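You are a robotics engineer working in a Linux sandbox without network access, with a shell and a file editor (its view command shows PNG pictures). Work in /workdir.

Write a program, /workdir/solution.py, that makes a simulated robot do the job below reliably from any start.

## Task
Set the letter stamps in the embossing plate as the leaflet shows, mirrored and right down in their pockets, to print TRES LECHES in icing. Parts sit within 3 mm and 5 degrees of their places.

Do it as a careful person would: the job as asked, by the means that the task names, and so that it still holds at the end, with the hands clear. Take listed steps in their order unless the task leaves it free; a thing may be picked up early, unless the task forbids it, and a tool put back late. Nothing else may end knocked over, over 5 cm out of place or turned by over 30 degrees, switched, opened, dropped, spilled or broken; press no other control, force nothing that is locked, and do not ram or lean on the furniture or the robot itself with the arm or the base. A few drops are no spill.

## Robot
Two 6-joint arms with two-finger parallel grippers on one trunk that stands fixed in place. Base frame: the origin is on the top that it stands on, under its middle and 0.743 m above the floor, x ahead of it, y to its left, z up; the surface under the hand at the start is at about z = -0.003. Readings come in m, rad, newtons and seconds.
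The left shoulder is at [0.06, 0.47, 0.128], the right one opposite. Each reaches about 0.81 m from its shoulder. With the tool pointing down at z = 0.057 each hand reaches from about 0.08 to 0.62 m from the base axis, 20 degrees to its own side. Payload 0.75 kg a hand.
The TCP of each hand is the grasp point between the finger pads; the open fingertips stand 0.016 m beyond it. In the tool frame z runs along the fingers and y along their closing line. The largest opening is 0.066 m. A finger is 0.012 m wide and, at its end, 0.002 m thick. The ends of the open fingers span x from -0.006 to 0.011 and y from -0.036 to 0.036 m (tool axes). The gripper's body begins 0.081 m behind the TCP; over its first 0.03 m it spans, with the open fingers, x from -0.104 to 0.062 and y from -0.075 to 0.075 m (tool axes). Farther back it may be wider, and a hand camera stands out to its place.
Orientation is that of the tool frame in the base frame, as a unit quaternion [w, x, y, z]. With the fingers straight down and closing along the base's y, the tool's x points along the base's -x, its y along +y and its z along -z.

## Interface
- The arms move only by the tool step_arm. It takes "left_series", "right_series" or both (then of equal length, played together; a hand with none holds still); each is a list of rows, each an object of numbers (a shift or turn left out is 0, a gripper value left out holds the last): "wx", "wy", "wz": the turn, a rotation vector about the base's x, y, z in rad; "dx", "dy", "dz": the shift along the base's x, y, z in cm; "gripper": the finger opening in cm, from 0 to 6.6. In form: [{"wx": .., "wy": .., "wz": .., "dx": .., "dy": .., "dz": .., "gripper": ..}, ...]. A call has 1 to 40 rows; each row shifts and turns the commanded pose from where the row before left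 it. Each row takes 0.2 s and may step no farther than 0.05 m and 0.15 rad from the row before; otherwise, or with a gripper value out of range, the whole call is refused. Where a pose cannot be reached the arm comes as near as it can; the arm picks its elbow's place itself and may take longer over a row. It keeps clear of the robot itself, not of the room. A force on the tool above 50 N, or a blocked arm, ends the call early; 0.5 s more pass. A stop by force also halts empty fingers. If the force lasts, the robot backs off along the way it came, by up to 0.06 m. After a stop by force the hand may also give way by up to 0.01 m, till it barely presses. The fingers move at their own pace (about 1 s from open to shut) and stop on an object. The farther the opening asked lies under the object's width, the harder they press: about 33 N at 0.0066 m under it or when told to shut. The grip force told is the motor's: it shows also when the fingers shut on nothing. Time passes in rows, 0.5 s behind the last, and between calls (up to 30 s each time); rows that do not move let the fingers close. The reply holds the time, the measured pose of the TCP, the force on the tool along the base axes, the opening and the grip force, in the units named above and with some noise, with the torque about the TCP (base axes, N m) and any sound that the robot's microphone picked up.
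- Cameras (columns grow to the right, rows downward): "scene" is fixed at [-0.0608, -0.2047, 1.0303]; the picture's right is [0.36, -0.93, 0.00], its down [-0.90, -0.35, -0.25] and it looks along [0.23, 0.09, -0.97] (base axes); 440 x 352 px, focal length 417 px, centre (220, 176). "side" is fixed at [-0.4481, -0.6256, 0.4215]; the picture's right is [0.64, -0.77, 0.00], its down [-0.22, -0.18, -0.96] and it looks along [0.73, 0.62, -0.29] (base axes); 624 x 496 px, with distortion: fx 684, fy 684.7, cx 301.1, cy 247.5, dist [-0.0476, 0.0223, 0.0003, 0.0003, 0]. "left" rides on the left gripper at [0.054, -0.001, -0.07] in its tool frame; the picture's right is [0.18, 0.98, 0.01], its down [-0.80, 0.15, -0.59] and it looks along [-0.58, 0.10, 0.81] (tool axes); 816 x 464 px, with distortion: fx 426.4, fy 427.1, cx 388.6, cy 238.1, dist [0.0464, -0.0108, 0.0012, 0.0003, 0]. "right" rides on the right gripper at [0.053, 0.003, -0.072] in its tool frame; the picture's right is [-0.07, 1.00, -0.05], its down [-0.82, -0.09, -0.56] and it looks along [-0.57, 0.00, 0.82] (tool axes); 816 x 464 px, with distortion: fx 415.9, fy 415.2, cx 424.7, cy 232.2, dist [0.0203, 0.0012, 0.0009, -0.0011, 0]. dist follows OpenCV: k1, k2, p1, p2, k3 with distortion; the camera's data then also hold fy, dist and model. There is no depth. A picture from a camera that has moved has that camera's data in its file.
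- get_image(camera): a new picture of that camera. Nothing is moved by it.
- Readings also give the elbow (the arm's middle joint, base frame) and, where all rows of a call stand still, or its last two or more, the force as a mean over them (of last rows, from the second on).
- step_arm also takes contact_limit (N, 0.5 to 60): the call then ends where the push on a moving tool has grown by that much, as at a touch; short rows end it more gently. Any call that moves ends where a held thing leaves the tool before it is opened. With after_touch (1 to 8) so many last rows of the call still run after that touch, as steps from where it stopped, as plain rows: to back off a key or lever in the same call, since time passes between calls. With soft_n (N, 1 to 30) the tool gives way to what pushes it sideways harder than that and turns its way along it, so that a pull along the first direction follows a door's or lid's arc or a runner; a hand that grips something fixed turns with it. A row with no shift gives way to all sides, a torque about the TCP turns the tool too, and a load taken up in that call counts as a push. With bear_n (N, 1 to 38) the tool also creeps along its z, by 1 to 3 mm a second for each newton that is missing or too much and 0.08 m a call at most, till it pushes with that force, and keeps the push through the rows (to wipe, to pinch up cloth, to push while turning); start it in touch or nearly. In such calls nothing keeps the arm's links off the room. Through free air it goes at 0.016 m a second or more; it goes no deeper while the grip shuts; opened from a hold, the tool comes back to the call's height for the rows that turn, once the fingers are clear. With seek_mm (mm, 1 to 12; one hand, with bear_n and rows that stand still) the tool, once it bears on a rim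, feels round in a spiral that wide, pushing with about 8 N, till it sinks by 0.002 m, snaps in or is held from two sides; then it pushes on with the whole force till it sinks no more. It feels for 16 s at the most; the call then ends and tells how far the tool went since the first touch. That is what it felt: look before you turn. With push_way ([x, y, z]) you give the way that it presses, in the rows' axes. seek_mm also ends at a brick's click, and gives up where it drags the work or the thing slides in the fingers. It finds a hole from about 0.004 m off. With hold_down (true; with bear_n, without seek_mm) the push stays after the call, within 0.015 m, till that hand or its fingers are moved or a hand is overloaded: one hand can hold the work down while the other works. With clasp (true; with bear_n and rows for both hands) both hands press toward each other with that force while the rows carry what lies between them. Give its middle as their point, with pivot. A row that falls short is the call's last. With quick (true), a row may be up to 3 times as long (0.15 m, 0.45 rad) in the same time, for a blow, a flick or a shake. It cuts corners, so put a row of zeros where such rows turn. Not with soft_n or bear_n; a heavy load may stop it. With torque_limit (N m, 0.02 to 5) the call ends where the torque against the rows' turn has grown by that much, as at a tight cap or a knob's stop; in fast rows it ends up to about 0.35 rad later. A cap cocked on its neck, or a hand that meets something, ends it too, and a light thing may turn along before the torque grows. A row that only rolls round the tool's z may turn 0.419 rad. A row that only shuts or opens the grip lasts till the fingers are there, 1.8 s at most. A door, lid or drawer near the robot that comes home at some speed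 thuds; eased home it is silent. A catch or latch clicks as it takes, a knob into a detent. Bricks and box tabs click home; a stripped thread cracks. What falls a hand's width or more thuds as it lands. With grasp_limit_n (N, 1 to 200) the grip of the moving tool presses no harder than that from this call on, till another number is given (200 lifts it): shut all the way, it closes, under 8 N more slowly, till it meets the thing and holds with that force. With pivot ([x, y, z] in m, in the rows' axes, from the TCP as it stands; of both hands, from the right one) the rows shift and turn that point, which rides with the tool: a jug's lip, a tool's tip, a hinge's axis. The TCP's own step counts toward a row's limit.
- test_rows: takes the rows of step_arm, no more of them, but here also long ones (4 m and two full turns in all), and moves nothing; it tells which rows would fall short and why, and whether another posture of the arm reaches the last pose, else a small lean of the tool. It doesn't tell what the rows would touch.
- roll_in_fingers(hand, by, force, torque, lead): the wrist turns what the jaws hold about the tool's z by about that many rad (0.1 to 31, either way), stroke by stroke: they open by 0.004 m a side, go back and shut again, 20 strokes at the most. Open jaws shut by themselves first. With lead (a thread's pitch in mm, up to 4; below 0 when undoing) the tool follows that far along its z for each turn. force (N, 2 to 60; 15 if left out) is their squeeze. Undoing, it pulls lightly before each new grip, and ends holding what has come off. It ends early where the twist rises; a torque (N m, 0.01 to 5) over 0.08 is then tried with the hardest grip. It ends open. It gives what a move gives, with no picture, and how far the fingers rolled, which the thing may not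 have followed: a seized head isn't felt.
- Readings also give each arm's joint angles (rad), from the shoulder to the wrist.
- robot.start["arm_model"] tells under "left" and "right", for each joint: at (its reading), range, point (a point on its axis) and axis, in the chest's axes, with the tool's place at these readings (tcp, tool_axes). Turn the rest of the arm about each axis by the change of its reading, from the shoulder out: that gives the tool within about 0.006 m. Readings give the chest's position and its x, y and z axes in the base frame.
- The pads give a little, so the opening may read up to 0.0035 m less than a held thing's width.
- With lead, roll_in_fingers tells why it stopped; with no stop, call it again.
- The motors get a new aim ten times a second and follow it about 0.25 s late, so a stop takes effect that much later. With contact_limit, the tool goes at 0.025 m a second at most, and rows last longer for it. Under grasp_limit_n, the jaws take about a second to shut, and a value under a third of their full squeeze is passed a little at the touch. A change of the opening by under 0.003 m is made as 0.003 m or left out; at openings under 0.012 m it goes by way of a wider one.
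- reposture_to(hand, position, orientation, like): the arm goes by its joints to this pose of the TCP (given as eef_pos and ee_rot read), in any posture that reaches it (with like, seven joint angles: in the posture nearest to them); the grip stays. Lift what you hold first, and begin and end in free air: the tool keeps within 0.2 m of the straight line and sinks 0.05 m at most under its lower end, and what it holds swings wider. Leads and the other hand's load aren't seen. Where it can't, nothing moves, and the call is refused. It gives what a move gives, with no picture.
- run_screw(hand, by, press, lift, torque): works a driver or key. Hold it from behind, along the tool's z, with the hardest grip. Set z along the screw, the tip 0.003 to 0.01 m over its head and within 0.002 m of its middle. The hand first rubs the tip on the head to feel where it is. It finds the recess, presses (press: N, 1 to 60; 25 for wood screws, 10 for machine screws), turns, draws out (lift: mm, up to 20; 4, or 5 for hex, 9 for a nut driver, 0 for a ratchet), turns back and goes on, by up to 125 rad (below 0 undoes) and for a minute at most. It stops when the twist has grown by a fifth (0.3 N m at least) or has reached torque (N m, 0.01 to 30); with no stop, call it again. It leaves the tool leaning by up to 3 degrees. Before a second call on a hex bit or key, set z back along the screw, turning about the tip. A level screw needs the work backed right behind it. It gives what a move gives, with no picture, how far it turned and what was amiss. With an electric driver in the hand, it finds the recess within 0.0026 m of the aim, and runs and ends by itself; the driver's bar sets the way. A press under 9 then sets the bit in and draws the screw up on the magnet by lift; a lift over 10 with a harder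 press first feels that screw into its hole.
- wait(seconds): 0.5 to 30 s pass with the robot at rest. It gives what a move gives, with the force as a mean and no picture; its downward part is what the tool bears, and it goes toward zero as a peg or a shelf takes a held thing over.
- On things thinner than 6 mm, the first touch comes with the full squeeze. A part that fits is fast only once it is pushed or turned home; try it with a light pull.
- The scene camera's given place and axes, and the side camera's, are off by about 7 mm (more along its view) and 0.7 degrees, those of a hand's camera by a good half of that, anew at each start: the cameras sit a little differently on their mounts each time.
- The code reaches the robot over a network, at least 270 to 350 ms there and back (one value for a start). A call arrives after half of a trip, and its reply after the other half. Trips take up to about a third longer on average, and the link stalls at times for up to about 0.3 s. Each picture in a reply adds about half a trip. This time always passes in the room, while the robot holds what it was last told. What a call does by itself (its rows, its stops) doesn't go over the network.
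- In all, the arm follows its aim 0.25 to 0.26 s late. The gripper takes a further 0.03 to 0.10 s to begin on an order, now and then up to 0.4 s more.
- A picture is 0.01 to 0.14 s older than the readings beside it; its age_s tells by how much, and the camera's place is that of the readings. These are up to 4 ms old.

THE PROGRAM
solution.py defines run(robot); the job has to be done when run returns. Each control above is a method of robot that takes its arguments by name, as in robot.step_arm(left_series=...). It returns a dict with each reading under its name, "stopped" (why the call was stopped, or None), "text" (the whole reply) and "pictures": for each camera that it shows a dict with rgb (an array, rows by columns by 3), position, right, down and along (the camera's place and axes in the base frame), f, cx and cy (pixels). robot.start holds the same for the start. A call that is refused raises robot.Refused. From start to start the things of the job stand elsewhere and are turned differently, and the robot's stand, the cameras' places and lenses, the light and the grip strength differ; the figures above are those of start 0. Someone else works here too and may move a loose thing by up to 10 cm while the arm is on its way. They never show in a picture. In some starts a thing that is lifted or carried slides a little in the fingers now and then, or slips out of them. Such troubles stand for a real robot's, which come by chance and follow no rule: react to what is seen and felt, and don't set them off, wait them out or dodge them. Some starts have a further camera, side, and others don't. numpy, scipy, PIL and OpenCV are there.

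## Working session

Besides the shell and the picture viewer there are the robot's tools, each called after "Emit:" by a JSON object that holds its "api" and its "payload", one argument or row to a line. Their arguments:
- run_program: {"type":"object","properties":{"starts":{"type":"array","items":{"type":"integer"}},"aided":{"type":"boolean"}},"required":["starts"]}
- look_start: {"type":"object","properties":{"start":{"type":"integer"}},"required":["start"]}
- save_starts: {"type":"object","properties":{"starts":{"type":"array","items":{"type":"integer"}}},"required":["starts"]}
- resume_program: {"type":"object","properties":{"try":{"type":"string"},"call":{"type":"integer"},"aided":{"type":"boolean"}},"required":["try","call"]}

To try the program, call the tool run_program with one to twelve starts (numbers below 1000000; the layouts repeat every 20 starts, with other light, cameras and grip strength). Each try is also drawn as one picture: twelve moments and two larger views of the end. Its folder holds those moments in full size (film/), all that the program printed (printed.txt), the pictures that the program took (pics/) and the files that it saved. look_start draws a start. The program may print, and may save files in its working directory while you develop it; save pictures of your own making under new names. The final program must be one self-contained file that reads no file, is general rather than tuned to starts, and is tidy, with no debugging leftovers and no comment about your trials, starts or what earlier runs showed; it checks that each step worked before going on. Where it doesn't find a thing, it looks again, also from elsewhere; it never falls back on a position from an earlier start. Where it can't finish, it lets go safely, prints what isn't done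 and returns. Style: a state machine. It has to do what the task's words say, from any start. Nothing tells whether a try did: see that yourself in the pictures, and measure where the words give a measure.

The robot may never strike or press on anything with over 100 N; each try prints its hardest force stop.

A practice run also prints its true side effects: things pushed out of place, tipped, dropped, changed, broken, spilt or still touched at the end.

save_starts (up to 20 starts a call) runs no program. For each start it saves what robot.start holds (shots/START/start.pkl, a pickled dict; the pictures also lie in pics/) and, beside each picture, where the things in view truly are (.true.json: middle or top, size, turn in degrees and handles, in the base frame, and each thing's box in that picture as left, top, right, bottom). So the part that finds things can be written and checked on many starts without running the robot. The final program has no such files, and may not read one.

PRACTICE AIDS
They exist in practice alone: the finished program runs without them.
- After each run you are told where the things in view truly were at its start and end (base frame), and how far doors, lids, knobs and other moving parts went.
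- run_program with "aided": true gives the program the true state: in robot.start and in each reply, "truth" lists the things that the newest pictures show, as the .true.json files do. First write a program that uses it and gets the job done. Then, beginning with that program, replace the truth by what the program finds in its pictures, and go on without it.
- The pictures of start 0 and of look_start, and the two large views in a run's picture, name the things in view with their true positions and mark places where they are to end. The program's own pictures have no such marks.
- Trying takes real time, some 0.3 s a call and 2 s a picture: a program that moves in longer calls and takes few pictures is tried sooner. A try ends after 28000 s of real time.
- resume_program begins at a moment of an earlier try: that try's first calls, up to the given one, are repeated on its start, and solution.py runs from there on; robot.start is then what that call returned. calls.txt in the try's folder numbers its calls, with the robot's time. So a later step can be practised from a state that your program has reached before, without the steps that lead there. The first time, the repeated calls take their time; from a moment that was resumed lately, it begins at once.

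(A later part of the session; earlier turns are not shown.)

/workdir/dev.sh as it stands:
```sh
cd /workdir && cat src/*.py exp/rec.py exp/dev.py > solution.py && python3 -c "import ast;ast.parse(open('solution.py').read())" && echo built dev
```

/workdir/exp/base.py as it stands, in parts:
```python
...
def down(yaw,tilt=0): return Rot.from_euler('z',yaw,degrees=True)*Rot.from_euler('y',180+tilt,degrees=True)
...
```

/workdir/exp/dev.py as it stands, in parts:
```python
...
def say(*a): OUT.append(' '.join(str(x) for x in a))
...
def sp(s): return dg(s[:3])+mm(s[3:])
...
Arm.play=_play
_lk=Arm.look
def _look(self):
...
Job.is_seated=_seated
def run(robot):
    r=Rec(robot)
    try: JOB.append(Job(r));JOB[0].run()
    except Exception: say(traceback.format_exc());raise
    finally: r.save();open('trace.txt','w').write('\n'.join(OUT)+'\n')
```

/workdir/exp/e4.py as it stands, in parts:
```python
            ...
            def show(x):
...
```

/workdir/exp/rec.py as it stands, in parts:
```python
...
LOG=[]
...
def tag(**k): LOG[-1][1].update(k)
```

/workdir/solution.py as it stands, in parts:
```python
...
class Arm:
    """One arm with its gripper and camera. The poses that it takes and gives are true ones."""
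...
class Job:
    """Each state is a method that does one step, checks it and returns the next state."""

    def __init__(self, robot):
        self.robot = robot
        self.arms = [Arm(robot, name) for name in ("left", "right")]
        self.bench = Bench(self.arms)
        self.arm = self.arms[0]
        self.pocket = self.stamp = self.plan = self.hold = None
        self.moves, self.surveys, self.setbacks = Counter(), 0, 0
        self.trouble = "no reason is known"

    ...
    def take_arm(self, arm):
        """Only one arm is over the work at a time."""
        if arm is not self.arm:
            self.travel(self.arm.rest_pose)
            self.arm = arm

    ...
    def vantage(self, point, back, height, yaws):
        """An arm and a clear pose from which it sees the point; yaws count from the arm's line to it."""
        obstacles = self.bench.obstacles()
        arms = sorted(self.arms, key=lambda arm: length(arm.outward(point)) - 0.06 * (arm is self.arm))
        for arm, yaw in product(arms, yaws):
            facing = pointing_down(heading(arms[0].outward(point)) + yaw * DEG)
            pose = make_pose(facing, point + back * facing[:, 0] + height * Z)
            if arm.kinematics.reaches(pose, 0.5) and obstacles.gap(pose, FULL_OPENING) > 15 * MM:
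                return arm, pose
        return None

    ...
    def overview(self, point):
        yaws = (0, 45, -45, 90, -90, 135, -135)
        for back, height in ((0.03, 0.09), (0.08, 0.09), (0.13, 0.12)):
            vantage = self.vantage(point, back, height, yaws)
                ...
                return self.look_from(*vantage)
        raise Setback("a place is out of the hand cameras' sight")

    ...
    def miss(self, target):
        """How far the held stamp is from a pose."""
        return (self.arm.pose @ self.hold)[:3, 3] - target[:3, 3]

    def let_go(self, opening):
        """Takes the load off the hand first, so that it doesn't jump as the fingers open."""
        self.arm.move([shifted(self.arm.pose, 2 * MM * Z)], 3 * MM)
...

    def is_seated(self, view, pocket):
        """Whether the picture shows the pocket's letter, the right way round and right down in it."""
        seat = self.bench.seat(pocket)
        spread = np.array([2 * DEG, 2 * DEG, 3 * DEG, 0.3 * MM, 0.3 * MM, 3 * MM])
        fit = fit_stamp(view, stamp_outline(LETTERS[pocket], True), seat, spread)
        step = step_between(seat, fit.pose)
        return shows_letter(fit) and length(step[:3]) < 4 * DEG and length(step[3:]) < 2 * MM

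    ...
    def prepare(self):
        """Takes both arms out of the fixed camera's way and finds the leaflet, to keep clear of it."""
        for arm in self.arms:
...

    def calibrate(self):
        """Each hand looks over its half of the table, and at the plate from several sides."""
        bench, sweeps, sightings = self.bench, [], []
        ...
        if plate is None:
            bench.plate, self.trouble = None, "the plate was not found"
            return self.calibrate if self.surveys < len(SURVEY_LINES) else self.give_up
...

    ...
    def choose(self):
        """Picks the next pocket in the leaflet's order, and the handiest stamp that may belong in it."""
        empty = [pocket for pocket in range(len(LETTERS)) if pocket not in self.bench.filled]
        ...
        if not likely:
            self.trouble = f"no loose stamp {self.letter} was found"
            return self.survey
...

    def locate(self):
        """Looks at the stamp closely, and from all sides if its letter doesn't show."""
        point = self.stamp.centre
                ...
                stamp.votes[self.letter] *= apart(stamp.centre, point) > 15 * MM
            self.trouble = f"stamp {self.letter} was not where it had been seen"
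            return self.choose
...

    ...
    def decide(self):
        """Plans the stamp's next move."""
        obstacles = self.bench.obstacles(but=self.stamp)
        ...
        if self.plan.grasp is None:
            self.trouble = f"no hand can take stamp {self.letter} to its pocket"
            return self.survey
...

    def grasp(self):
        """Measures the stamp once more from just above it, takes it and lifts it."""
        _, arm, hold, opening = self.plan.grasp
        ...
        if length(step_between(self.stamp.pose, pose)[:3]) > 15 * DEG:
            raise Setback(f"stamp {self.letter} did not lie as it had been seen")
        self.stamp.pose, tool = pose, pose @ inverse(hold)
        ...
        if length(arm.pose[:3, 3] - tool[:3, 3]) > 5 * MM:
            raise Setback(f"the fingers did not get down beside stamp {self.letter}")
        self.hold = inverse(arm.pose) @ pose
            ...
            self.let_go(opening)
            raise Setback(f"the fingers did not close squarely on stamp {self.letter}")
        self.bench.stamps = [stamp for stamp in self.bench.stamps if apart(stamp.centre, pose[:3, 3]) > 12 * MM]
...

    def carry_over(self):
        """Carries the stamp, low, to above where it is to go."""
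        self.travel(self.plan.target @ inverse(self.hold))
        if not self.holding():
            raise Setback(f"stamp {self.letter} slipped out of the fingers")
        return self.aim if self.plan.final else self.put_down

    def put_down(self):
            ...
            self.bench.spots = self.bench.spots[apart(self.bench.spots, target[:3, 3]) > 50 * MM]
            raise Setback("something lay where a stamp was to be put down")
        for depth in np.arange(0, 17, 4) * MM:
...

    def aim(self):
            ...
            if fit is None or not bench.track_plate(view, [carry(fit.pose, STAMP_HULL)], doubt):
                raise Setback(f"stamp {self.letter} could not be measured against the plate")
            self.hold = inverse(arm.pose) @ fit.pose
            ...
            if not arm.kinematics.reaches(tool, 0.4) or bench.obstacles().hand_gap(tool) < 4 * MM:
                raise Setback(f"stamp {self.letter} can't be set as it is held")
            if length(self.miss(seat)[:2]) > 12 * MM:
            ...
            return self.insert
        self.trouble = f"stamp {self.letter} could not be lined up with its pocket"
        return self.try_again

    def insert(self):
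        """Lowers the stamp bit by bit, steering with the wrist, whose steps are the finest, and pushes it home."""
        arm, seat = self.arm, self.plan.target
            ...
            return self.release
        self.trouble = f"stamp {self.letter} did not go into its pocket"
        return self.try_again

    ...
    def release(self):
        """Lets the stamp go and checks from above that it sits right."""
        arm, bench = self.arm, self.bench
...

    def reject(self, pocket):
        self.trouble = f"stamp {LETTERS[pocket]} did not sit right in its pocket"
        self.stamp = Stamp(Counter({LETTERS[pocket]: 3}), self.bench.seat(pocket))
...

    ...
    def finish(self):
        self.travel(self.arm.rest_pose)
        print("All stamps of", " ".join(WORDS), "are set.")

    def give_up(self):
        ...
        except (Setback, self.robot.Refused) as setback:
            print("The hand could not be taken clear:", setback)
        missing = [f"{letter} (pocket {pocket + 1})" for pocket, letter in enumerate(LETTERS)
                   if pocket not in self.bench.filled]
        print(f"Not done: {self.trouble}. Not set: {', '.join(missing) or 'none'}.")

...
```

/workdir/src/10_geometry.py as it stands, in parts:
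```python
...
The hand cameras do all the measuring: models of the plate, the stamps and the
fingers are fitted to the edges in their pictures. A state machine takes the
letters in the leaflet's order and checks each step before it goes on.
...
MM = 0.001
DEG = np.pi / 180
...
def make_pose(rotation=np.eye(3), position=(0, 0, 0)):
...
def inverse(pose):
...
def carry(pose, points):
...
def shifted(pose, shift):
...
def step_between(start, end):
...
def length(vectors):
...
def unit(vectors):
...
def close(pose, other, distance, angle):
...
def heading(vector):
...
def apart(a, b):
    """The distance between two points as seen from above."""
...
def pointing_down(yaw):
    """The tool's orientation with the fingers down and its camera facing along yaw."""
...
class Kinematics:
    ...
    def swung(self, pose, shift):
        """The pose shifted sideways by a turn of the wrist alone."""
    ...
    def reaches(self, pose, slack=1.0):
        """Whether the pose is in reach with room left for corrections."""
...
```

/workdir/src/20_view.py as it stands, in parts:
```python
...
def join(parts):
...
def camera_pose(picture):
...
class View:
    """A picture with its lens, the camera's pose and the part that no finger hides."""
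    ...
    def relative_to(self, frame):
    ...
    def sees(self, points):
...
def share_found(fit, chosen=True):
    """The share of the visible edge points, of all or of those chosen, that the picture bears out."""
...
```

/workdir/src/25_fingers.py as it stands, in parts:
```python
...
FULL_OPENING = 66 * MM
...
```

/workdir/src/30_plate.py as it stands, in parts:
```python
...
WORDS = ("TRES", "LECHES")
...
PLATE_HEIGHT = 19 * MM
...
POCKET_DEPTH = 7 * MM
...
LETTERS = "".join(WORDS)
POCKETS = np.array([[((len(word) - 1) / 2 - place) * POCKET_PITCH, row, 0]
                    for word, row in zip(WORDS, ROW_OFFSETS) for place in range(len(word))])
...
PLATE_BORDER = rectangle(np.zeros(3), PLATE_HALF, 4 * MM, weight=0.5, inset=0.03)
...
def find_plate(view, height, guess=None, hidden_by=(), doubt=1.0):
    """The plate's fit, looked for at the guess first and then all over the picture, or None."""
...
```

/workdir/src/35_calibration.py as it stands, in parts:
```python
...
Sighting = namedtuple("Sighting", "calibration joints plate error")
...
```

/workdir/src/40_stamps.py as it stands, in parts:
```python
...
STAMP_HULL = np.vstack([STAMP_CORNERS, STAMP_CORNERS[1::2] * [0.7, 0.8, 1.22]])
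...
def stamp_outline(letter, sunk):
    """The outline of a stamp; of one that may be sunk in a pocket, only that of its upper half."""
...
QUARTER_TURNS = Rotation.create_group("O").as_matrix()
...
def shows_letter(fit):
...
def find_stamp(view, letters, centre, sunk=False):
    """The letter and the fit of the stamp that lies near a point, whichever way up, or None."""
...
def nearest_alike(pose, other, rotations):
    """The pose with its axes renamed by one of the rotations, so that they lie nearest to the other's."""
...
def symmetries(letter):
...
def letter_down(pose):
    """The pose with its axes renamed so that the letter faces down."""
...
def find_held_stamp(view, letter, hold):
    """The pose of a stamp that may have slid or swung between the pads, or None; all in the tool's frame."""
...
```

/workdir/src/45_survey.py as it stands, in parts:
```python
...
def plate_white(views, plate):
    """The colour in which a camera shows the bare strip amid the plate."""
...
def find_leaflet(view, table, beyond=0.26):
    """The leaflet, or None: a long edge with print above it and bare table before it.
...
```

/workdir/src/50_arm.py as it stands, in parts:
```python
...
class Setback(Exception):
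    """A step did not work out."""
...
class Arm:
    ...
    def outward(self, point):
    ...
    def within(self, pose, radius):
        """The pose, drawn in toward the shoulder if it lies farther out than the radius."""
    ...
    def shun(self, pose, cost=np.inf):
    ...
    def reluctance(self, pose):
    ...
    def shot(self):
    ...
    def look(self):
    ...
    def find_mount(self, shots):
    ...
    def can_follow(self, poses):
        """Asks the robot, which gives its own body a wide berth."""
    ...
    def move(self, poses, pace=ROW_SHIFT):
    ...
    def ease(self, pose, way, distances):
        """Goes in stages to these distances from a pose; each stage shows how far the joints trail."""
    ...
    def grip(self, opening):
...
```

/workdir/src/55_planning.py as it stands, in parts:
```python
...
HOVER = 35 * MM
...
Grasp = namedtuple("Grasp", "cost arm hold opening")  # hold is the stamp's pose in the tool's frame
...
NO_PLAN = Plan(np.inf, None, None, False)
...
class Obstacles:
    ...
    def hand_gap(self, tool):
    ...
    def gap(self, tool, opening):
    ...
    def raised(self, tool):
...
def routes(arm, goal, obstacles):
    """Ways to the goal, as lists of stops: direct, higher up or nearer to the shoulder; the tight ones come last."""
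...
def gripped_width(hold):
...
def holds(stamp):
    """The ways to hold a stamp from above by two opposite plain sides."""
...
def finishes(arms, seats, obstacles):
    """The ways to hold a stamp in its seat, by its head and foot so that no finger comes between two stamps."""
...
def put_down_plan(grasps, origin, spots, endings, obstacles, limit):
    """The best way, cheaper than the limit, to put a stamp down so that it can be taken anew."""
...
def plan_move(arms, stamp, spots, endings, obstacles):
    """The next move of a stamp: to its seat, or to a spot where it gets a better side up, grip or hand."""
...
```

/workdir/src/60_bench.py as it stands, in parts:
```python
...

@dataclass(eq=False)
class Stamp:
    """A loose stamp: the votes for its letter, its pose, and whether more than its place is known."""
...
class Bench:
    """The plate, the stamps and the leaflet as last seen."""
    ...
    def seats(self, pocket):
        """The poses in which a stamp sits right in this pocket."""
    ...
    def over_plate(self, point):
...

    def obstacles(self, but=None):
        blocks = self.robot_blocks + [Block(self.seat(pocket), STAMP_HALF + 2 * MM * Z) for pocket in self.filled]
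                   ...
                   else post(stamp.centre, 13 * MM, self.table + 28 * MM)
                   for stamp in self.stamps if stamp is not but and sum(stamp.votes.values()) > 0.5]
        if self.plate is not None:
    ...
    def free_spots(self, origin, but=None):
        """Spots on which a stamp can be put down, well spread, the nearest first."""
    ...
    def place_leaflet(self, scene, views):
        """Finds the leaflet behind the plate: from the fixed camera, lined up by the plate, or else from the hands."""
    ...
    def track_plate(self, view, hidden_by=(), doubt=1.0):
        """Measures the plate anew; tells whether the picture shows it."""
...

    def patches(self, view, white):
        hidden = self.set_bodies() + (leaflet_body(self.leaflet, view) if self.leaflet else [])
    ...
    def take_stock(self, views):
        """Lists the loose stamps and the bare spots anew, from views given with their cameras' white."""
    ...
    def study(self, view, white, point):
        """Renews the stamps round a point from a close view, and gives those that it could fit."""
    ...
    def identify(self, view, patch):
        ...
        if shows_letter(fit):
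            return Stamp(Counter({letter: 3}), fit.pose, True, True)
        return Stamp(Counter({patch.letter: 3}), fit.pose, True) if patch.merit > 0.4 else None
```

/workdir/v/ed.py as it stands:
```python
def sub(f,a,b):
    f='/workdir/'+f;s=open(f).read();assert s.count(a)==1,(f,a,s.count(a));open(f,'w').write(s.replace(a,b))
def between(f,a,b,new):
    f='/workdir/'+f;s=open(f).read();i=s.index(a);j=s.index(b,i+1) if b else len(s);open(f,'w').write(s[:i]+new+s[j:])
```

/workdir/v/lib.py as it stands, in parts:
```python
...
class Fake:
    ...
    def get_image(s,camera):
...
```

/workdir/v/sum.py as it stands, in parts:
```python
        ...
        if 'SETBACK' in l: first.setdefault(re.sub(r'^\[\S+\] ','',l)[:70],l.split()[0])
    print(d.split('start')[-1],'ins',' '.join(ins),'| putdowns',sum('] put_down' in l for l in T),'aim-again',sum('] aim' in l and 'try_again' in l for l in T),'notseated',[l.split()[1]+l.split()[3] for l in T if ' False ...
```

```bash
cd /workdir && cat > src/70_job.py <<'E'
# -------------------------------------------------------- the state machine

SURVEY_LINES = (0.27, 0.35, 0.2)
SURVEY_STOPS = ((0.41, 90), (0.28, 90), (0.15, 90), (0.47, -90), (0.35, -90), (0.23, -90), (0.11, -90))
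PLATE_STOPS = (((0, 0.12, 0.19), -90), ((-0.05, 0.06, 0.14), 0), ((-0.02, 0, 0.12), 70), ((0, 0.07, 0.08), -90))
OVERVIEW_YAWS = (0, 60, -60, 100, -100, 30, -30, 140, -140)
RELEASE_PLAY = 12 * MM
ENTERED = POCKET_DEPTH - 1.2 * MM  # over its seat, where the pocket's walls begin to guide a stamp

# How often each of these may happen for one pocket before the job is given up.
PATIENCE = {"survey": 6, "plan": 20, "setback": 25}


class Job:
    """Each state is a method that does one step, checks it and returns the next state."""

    def __init__(self, robot):
        self.robot = robot
        self.arms = [Arm(robot, name) for name in ("left", "right")]
        self.bench = Bench(self.arms)
        self.arm, self.pocket = self.arms[0], 0
        self.scene = self.stamp = self.plan = self.hold = None
        self.spent = Counter()
        self.fruitless = []  # places where the letter was looked for in vain
        self.approaches = 0
        self.unsure = False  # whether things may lie elsewhere than last seen
        self.trouble = "no reason is known"

    def run(self):
        state = self.prepare
        while state:
            try:
                state = state()
            except (Setback, self.robot.Refused) as setback:
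                self.trouble = str(setback)
                state = self.recover if self.may_spend("setback") else self.give_up

    @property
    def letter(self):
        return LETTERS[self.pocket]

    def may_spend(self, effort):
        self.spent[effort, self.pocket] += 1
        return self.spent[effort, self.pocket] <= PATIENCE[effort]

    # -- motions and checks that several states share

    def take_arm(self, arm):
        """Only one arm is over the work at a time."""
        if arm is not self.arm:
            self.travel(self.arm.rest_pose)
            self.arm = arm

    def rise(self):
        top = self.bench.obstacles().raised(self.arm.pose)
        height = top[2, 3] - self.arm.pose[2, 3]
        if height > 10 * MM:
            self.arm.ease(top, -Z, [height / 2, 0])

    def travel(self, goal):
        self.rise()
        arm, obstacles = self.arm, self.bench.obstacles()
        goal = obstacles.raised(goal)
        stops = next(filter(arm.can_follow, routes(arm, goal, obstacles)), None)
        if stops:
            arm.move(stops)
        if not (stops and close(arm.pose, goal, 45 * MM, 15 * DEG)):
            arm.shun(goal)
            raise Setback(f"the {arm.name} arm has no way to where it is needed")

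    def hover(self, tool, distance=0.0):
        """Travels to above a pose and makes sure of the way down to it."""
        self.travel(shifted(tool, -distance * tool[:3, 2]))
        if not self.arm.can_follow([shifted(tool, -6 * MM * Z), self.bench.obstacles().raised(tool)]):
            self.arm.shun(tool)
            raise Setback(f"the {self.arm.name} hand has no way down")

    def vantage(self, point, back, height, yaws):
        """An arm and a clear pose from which it sees the point; yaws count from the arm's line to it."""
        obstacles = self.bench.obstacles()
        arms = sorted(self.arms, key=lambda arm: length(arm.outward(point)) - 0.06 * (arm is self.arm))
        for arm, yaw in product(arms, yaws):
            facing = pointing_down(heading(arms[0].outward(point)) + yaw * DEG)
            pose = make_pose(facing, point + back * facing[:, 0] + height * Z)
            if arm.reaches(pose, 0.5) and obstacles.gap(pose, FULL_OPENING) > 15 * MM:
                return arm, pose
        return None

    def shot_from(self, arm, pose):
        self.take_arm(arm)
        self.travel(pose)
        arm.grip(FULL_OPENING)
        return arm.shot()

    def look_from(self, arm, pose):
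        return arm.view(self.shot_from(arm, pose))

    def overview(self, point, attempt=0):
        """A view of a point from above; each attempt is made from another side."""
        for back, height in ((0.03, 0.09), (0.08, 0.09), (0.13, 0.12)):
            vantage = self.vantage(point, back, height, np.roll(OVERVIEW_YAWS, -attempt))
            if vantage:
                return self.look_from(*vantage)
        raise Setback("a place is out of the hand cameras' sight")

    def sweep(self, arm):
        """Pictures of an arm's half of the table, in each survey along another line."""
        line = SURVEY_LINES[(self.spent["survey", self.pocket] - 1) % len(SURVEY_LINES)]
        poses = [make_pose(pointing_down(arm.side * yaw * DEG), (max(line, 0.6 * aside), arm.side * aside, 0.33))
                 for aside, yaw in SURVEY_STOPS]
        poses = [arm.within(pose, 0.42) for pose in poses]
        return [self.shot_from(arm, pose) for pose in poses if arm.reluctance(pose) < np.inf]

    def sight_plate(self, shot):
        view = self.arm.view(shot)
        fit = find_plate(view, self.bench.table + PLATE_HEIGHT, self.bench.plate, doubt=3)
        if fit is None or fit.support.sum() < 45:
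            return []
        self.bench.plate = fit.pose
        return [Sighting(self.arm.calibration, shot.joints, inverse(view.pose) @ fit.pose, fit.error)]

    def pick_out(self, view, point):
        found = [stamp for stamp in self.bench.study(view, self.arm.white, point) if stamp.promise(self.letter) > 0]
        return min(found, key=lambda stamp: apart(stamp.centre, point), default=None)

    def holding(self):
        return self.hold is not None and self.arm.opening > 12 * MM

    def check_hold(self):
        if not self.holding():
            raise Setback(f"stamp {self.letter} slipped out of the fingers")

    def miss(self, target):
        """How far the held stamp is from a pose."""
        return (self.arm.pose @ self.hold)[:3, 3] - target[:3, 3]

    def lower(self, target):
        """Lowers the held stamp toward a pose till something bears it; gives how far over the pose that is."""
        tool = target @ inverse(self.hold)
        self.arm.ease(tool, Z, [42 * MM, 34 * MM, 26 * MM])
        for height in np.array([14, 6, 0, -4, -8, -12, -16]) * MM:
            self.arm.move([shifted(tool, height * Z)], 4 * MM)
            left = self.miss(target)[2]
            if left - height > (3.5 * MM if left < 3 * MM else 12 * MM):
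                break
        return left

    def let_go(self, opening):
        """Takes the load off the hand first, so that it doesn't jump as the fingers open."""
        self.arm.move([shifted(self.arm.pose, 2 * MM * Z)], 3 * MM)
        self.arm.grip(opening)
        self.hold = None

    def inspect(self, pockets):
        """Looks at set stamps from up to three sides; those that don't sit right count as loose again."""
        for attempt in range(3):
            if pockets:
                view = self.overview(carry(self.bench.plate, POCKETS[min(pockets)] * [0.6, 0, 0]), attempt)
                self.bench.track_plate(view)
                pockets = [pocket for pocket in pockets if not self.bench.is_seated(view, pocket)]
        for pocket in pockets:
            self.trouble = f"stamp {LETTERS[pocket]} did not sit right in its pocket"
            self.stamp = self.bench.expect(LETTERS[pocket], self.bench.seat(pocket))
            self.bench.filled.discard(pocket)

    # -- states

    def prepare(self):
        """Takes both arms out of the fixed camera's way and finds the leaflet, to keep clear of it."""
        for arm in self.arms:
            radius = max(length(arm.outward(arm.pose[:3, 3])) - 0.1, 0.22)
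            arm.move([shifted(arm.within(arm.pose, radius), 30 * MM * Z), arm.rest_pose])
        picture = self.robot.get_image(camera="scene")["pictures"]["scene"]
        self.scene = View(picture, camera_pose(picture))
        self.bench.leaflet = find_leaflet(self.scene, self.bench.table)
        return self.calibrate

    def calibrate(self):
        """Each hand looks over its half of the table, and at the plate from several sides."""
        if not self.may_spend("survey"):
            return self.give_up
        bench, sweeps, sightings = self.bench, {}, []
        for arm in self.arms:
            sweeps[arm] = self.sweep(arm)
            arm.find_mount(sweeps[arm])
            own = [sighting for shot in sweeps[arm][:-5:-1] for sighting in self.sight_plate(shot)]
            for offset, yaw in PLATE_STOPS if bench.plate is not None else ():
                position = bench.plate[:3, 3] + np.array(offset) * [1, arm.side, 1]
                pose = arm.within(make_pose(pointing_down(arm.side * yaw * DEG), position), 0.52)
                if arm.reaches(pose, 0.4) and bench.obstacles().gap(pose, FULL_OPENING) > (35 if own else 80) * MM:
                    own += self.sight_plate(self.shot_from(arm, pose))
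            sightings.append(own)
        enough = min(map(len, sightings)) >= 4
        plate = calibrate([arm.calibration for arm in self.arms], sum(sightings, []), bench.plate) if enough else None
        if plate is None:
            bench.plate, self.trouble = None, "the plate was not found"
            return self.calibrate
        bench.plate, bench.table = plate, plate[2, 3] - PLATE_HEIGHT
        for arm, shots in sweeps.items():
            arm.white = plate_white(map(arm.view, shots), plate)
        views = [(arm.view(shot), arm.white) for arm, shots in sweeps.items() for shot in shots]
        bench.place_leaflet(self.scene, [view for view, _ in views])
        bench.take_stock(views)
        return self.choose

    def survey(self):
        """Looks over the whole table again, and closely over the plate."""
        if not self.may_spend("survey"):
            return self.give_up
        bench, arms = self.bench, sorted(self.arms, key=lambda arm: arm is not self.arm)
        views = [(arm.view(shot), arm.white) for arm in arms for shot in self.sweep(arm)]
        views.sort(key=lambda entry: -entry[0].sees(carry(bench.plate, PLATE_BORDER.points)).sum())
        self.unsure = not any(bench.track_plate(view) for view, _ in views)
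        bench.take_stock(views)
        for end in (45 * MM * X, -45 * MM * X):
            view = self.overview(carry(bench.plate, end), self.spent["survey", self.pocket])
            self.unsure &= not bench.track_plate(view)
            bench.study(view, self.arm.white, carry(bench.plate, end))
        return self.choose

    def choose(self):
        """Picks the next pocket in the leaflet's order, and the handiest stamp that may belong in it."""
        def promise(stamp):
            return min(stamp.promise(self.letter), 1.5) / (1 if stamp.read else 3 ** self.looks_in_vain(stamp.centre))

        bench = self.bench
        empty = [pocket for pocket in range(len(LETTERS)) if pocket not in bench.filled]
        if not empty:
            return self.proofread
        if empty[0] != self.pocket:
            self.pocket, self.fruitless = empty[0], []
        likely = [stamp for stamp in bench.stamps if promise(stamp) > 0.15 / 2 ** self.spent["survey", self.pocket]]
        if not likely:
            self.trouble = f"no loose stamp {self.letter} was found"
        if self.unsure or not likely:
            return self.survey
        nearer = min(self.arms, key=lambda arm: length(arm.outward(bench.seat(self.pocket)[:3, 3])))
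        self.stamp = max(likely, key=lambda stamp: promise(stamp) * (
            1 + (stamp is self.stamp) + 2 * bench.over_plate(stamp.centre) - 0.4 * length(nearer.outward(stamp.centre))))
        return self.locate

    def looks_in_vain(self, point):
        return sum(apart(point, other) < 20 * MM for other in self.fruitless)

    def locate(self):
        """Looks at the stamp closely, and from all sides if its letter doesn't show."""
        point = self.stamp.centre
        self.fruitless.append(point)
        stamp = self.pick_out(self.overview(point, self.looks_in_vain(point) - 1), point)
        if stamp is None:
            self.trouble = f"stamp {self.letter} was not where it had been seen"
            self.unsure = len(self.fruitless) % 5 == 0
            return self.choose
        self.fruitless.pop()
        for yaw in (0, 90, 160, -90):
            vantage = None if stamp.read else self.vantage(stamp.centre, 0.08, 0.07, (yaw, yaw - 25, yaw + 25))
            if vantage:
                stamp = self.pick_out(self.look_from(*vantage), stamp.centre) or stamp
        if any(other.read and other is not stamp and apart(other.centre, stamp.centre) < 14 * MM
               for other in self.bench.stamps):
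            return self.choose
        if not stamp.read:
            stamp.pose = letter_down(stamp.pose)
        self.stamp = stamp
        return self.decide

    def decide(self):
        """Plans the stamp's next move."""
        if not self.may_spend("plan"):
            return self.give_up
        obstacles = self.bench.obstacles(but=self.stamp)
        endings = finishes(self.arms, self.bench.seats(self.pocket), obstacles)
        spots = self.bench.free_spots(self.stamp.centre, but=self.stamp)
        self.plan = plan_move(self.arms, self.stamp.pose, spots, endings, obstacles) if endings else NO_PLAN
        if self.plan.grasp is None:
            self.trouble = f"no hand can take stamp {self.letter} to its pocket"
            self.fruitless.append(self.stamp.centre)
            return self.survey
        return self.grasp

    def grasp(self):
        """Measures the stamp once more from just above it, takes it and lifts it."""
        stamp, (_, arm, hold, opening) = self.stamp, self.plan.grasp
        tool = stamp.pose @ inverse(hold)
        self.take_arm(arm)
        self.hover(tool, HOVER + 25 * MM)
        arm.grip(max(opening, 38 * MM))
        arm.ease(tool, -tool[:3, 2], [HOVER + 10 * MM, HOVER])
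        found = find_stamp(arm.look(), self.letter, stamp.centre, self.bench.over_plate(stamp.centre))
        if found:
            alike = symmetries(self.letter) if shows_letter(found[1]) else QUARTER_TURNS
            pose = nearest_alike(found[1].pose, stamp.pose, alike)
        if not (found and close(pose, stamp.pose, 12 * MM, 15 * DEG)):
            arm.shun(tool, FAILURE_COST / 4)
            raise Setback(f"stamp {self.letter} did not lie as it had been seen")
        stamp.pose, tool = pose, pose @ inverse(hold)
        arm.grip(opening)
        arm.ease(tool, -tool[:3, 2], np.array([24, 16, 11, 5, 0]) * MM)
        if not close(arm.pose, tool, 5.5 * MM, 6 * DEG):
            arm.shun(tool, FAILURE_COST / 4)
            raise Setback(f"the fingers did not get down beside stamp {self.letter}")
        self.hold = inverse(arm.pose) @ pose
        self.hold[1, 3] = 0
        arm.grip(0)
        if abs(arm.opening + 1.5 * MM - gripped_width(hold)) > 2.5 * MM:
            self.let_go(opening)
            arm.shun(tool, FAILURE_COST)
            raise Setback(f"the fingers did not close squarely on stamp {self.letter}")
        self.bench.stamps = self.bench.others(stamp)
        self.approaches = 0
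        return self.carry_over

    def carry_over(self):
        """Carries the stamp, low, to above where it is to go."""
        self.rise()
        self.check_hold()
        self.hover(self.plan.target @ inverse(self.hold))
        self.check_hold()
        return self.aim if self.plan.final else self.put_down

    def put_down(self):
        """Lets the stamp go once the table bears it."""
        target = self.plan.target
        if self.lower(target) > 13 * MM:
            self.bench.spots = self.bench.spots[apart(self.bench.spots, target[:3, 3]) > 40 * MM]
            raise Setback("something lay where a stamp was to be put down")
        self.stamp = self.bench.expect(self.letter, self.arm.pose @ self.hold)
        self.let_go(gripped_width(self.hold) + RELEASE_PLAY)
        return self.choose

    def aim(self):
        """Measures the stamp in the fingers and the plate under it, each time from lower down."""
        arm, bench, seat = self.arm, self.bench, self.plan.target
        stamp_seen = plate_seen = False
        for heights in ([46 * MM], [37 * MM, 29 * MM], [21 * MM, 14 * MM]):
            arm.ease(seat @ inverse(self.hold), Z, heights)
            self.check_hold()
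            view = arm.look()
            hold = find_held_stamp(view.relative_to(arm.pose), self.letter, self.hold)
            if hold is not None:
                self.hold, stamp_seen = hold, True
            plate_seen |= bench.track_plate(view, [carry(arm.pose @ self.hold, STAMP_HULL)], 0.3 if plate_seen else 1)
            seat = nearest_alike(bench.seat(self.pocket), seat, symmetries(self.letter))
            self.plan, tool = self.plan._replace(target=seat), seat @ inverse(self.hold)
            if len(heights) > 1 and not (stamp_seen and plate_seen):
                self.unsure = not plate_seen
                arm.shun(tool, FAILURE_COST)
                raise Setback(f"stamp {self.letter} could not be measured against the plate")
            if not arm.reaches(tool, 0.4) or bench.obstacles().hand_gap(tool) < 4 * MM:
                raise Setback(f"stamp {self.letter} can't be set as it is held")
            if length(self.miss(seat)[:2]) > 12 * MM:
                break
        if length(self.miss(seat)[:2]) < 4.5 * MM and close(arm.pose, tool, 25 * MM, 3.5 * DEG):
            return self.insert
        self.trouble = f"stamp {self.letter} could not be lined up with its pocket"
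        return self.try_again

    def insert(self):
        """Lowers the stamp bit by bit, steering with the wrist, whose steps are the finest, and pushes it home."""
        arm, seat = self.arm, self.plan.target
        tool, asked, steered = arm.pose, self.miss(seat)[2], np.zeros(3)
        for _ in range(50):
            aside, height = self.miss(seat) * [1, 1, 0], self.miss(seat)[2]
            if height - asked > (3 * MM if height < 1.2 * MM else 14 * MM) or length(steered) > 10 * MM:
                break
            if height > ENTERED and length(aside) > np.interp(height - POCKET_DEPTH, (MM, 4 * MM), (0.6, 2.5)) * MM:
                shift = -unit(aside) * np.clip(0.7 * length(aside), 0.7 * MM, 1.5 * MM)
                tool, steered = arm.kinematics.swung(tool, shift), steered + shift
            else:
                drop = 1.3 * MM if ENTERED < height < POCKET_DEPTH + 4 * MM else 2.5 * MM
                tool, asked = shifted(tool, -drop * Z), asked - drop
            arm.move([tool], 3 * MM)
            self.check_hold()
        if self.miss(seat)[2] < POCKET_DEPTH / 2:
            return self.release
        self.trouble = f"stamp {self.letter} did not go into its pocket"
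        return self.try_again

    def try_again(self):
        """Takes the stamp up for a new approach; after three it is put down, to be held in another way."""
        self.approaches += 1
        if self.approaches >= 3:
            self.arm.shun(self.plan.target @ inverse(self.hold), FAILURE_COST)
            raise Setback(self.trouble)
        return self.carry_over

    def release(self):
        """Lets the stamp go and checks from above that it sits right."""
        arm, bench = self.arm, self.bench
        self.let_go(gripped_width(self.hold) + RELEASE_PLAY)
        bench.filled.add(self.pocket)
        arm.ease(arm.pose, Z, [20 * MM, 28 * MM])
        view = arm.look()
        bench.track_plate(view)
        if not bench.is_seated(view, self.pocket):
            self.inspect([self.pocket])
        return self.choose

    def proofread(self):
        """Checks all stamps once more."""
        for side in (1, -1):
            self.inspect([pocket for pocket in self.bench.filled if side * POCKETS[pocket, 0] > 0])
        return self.finish if len(self.bench.filled) == len(LETTERS) else self.choose

    def recover(self):
        """After a setback: goes on with the hand up, and first puts down a stamp that it still holds."""
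        if self.hold is not None and not self.holding():
            self.hold, self.unsure = None, True
        self.rise()
        if self.arm.white is None:
            return self.prepare
        if self.hold is None:
            return self.choose
        here, obstacles = self.arm.pose[:3, 3], self.bench.obstacles()
        endings = finishes(self.arms, self.bench.seats(self.pocket), obstacles)
        grasp = Grasp(0, self.arm, self.hold, self.arm.opening)
        self.plan = put_down_plan([grasp], here, self.bench.free_spots(here), endings, obstacles, np.inf)
        return self.carry_over if self.plan.grasp else self.give_up

    def finish(self):
        self.travel(self.arm.rest_pose)
        print("All stamps of", " ".join(WORDS), "are set.")

    def give_up(self):
        """Puts a held stamp back where it was taken from, takes the hand clear and tells what isn't done."""
        try:
            if self.holding():
                self.travel(self.stamp.pose @ inverse(self.hold))
                self.lower(self.stamp.pose)
                self.let_go(gripped_width(self.hold) + RELEASE_PLAY)
            self.travel(self.arm.rest_pose)
        except (Setback, self.robot.Refused) as setback:
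            print("The hand could not be taken clear:", setback)
        missing = [f"{letter} (pocket {pocket + 1})" for pocket, letter in enumerate(LETTERS)
                   if pocket not in self.bench.filled]
        print(f"Not done: {self.trouble}. Not set: {', '.join(missing) or 'none'}.")


def run(robot):
    Job(robot).run()
E
python3 - <<'E'
exec(open('/workdir/v/ed.py').read())
B='src/60_bench.py'
sub(B,'''    def obstacles(self, but=None):''','''    def expect(self, letter, pose):
        """Notes that a stamp of this letter should lie there."""
        self.stamps.append(Stamp(Counter({letter: SURE}), pose))
        return self.stamps[-1]

    def others(self, stamp):
        return [other for other in self.stamps if stamp is None or apart(other.centre, stamp.centre) > 14 * MM]

    def obstacles(self, but=None):''')
sub(B,'for stamp in self.stamps if stamp is not but and sum','for stamp in self.others(but) if sum')
sub(B,'''    def patches(self''','''    def is_seated(self, view, pocket):
        """Whether the picture shows the pocket's letter, the right way round and right down in it."""
        spread = np.array([2 * DEG, 2 * DEG, 3 * DEG, 0.3 * MM, 0.3 * MM, 3 * MM])
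        fit = fit_stamp(view, stamp_outline(LETTERS[pocket], True), self.seat(pocket), spread)
        return shows_letter(fit) and close(fit.pose, self.seat(pocket), 2 * MM, 4 * DEG)

    def patches(self''')
sub(B,'Counter({letter: 3})','Counter({letter: SURE})')
sub(B,'Counter({patch.letter: 3})','Counter({patch.letter: SURE})')
sub(B,'@dataclass','SURE = 3  # votes for a letter\n\n\n@dataclass')
D='exp/dev.py'
between(D,'_lk=Arm.look','def run(','''_vw=Arm.view
def _view(self,shot):
    v=_vw(self,shot);j=JOB[0]
    if LOG[-1][0]=='get_image' and self.white is not None and 'cam' not in LOG[-1][1] and np.allclose(LOG[-1][2]['pictures'].get(self.name,{}).get('position',0),shot.picture['position']):
        tag(cam=v.pose,tool=v.pose@inverse(self.calibration.mount),opening=self.opening,white=self.white,bench=pickle.dumps({k:x for k,x in j.bench.__dict__.items() if k in('plate','table','filled')}),hold=j.hold,pocket=j.pocket,at=j.stamp and j.stamp.pose,armpose=self.pose)
    return v
Arm.view=_view
_cf=Arm.can_follow
def _can(self,poses):
    ok=_cf(self,poses)
    if not ok: say('   TEST',len(LOG)-1,LOG[-1][2]['text'][:200])
    return ok
Arm.can_follow=_can
_is=Bench.is_seated
def _seated(self,view,pocket):
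    global fit_stamp
    keep=fit_stamp;got=[]
    fit_stamp=lambda *a:(got.append(keep(*a)),got[-1])[1]
    try: ok=_is(self,view,pocket)
    finally: fit_stamp=keep
    f=got[-1];say('   seat',len(LOG)-1,pocket,LETTERS[pocket],ok,sp(step_between(self.seat(pocket),f.pose)),f'{share_found(f):.2f} {share_found(f,f.edges.polarity!=0):.2f}');return ok
Bench.is_seated=_seated
''')
sub('v/sum.py',"'text',sum('TEXT' in l for l in T)","'text',sum('TEXT' in l or 'SHORT' in l for l in T),'test',sum('TEST' in l for l in T)")
E
sh dev.sh
```

```text
built dev
```

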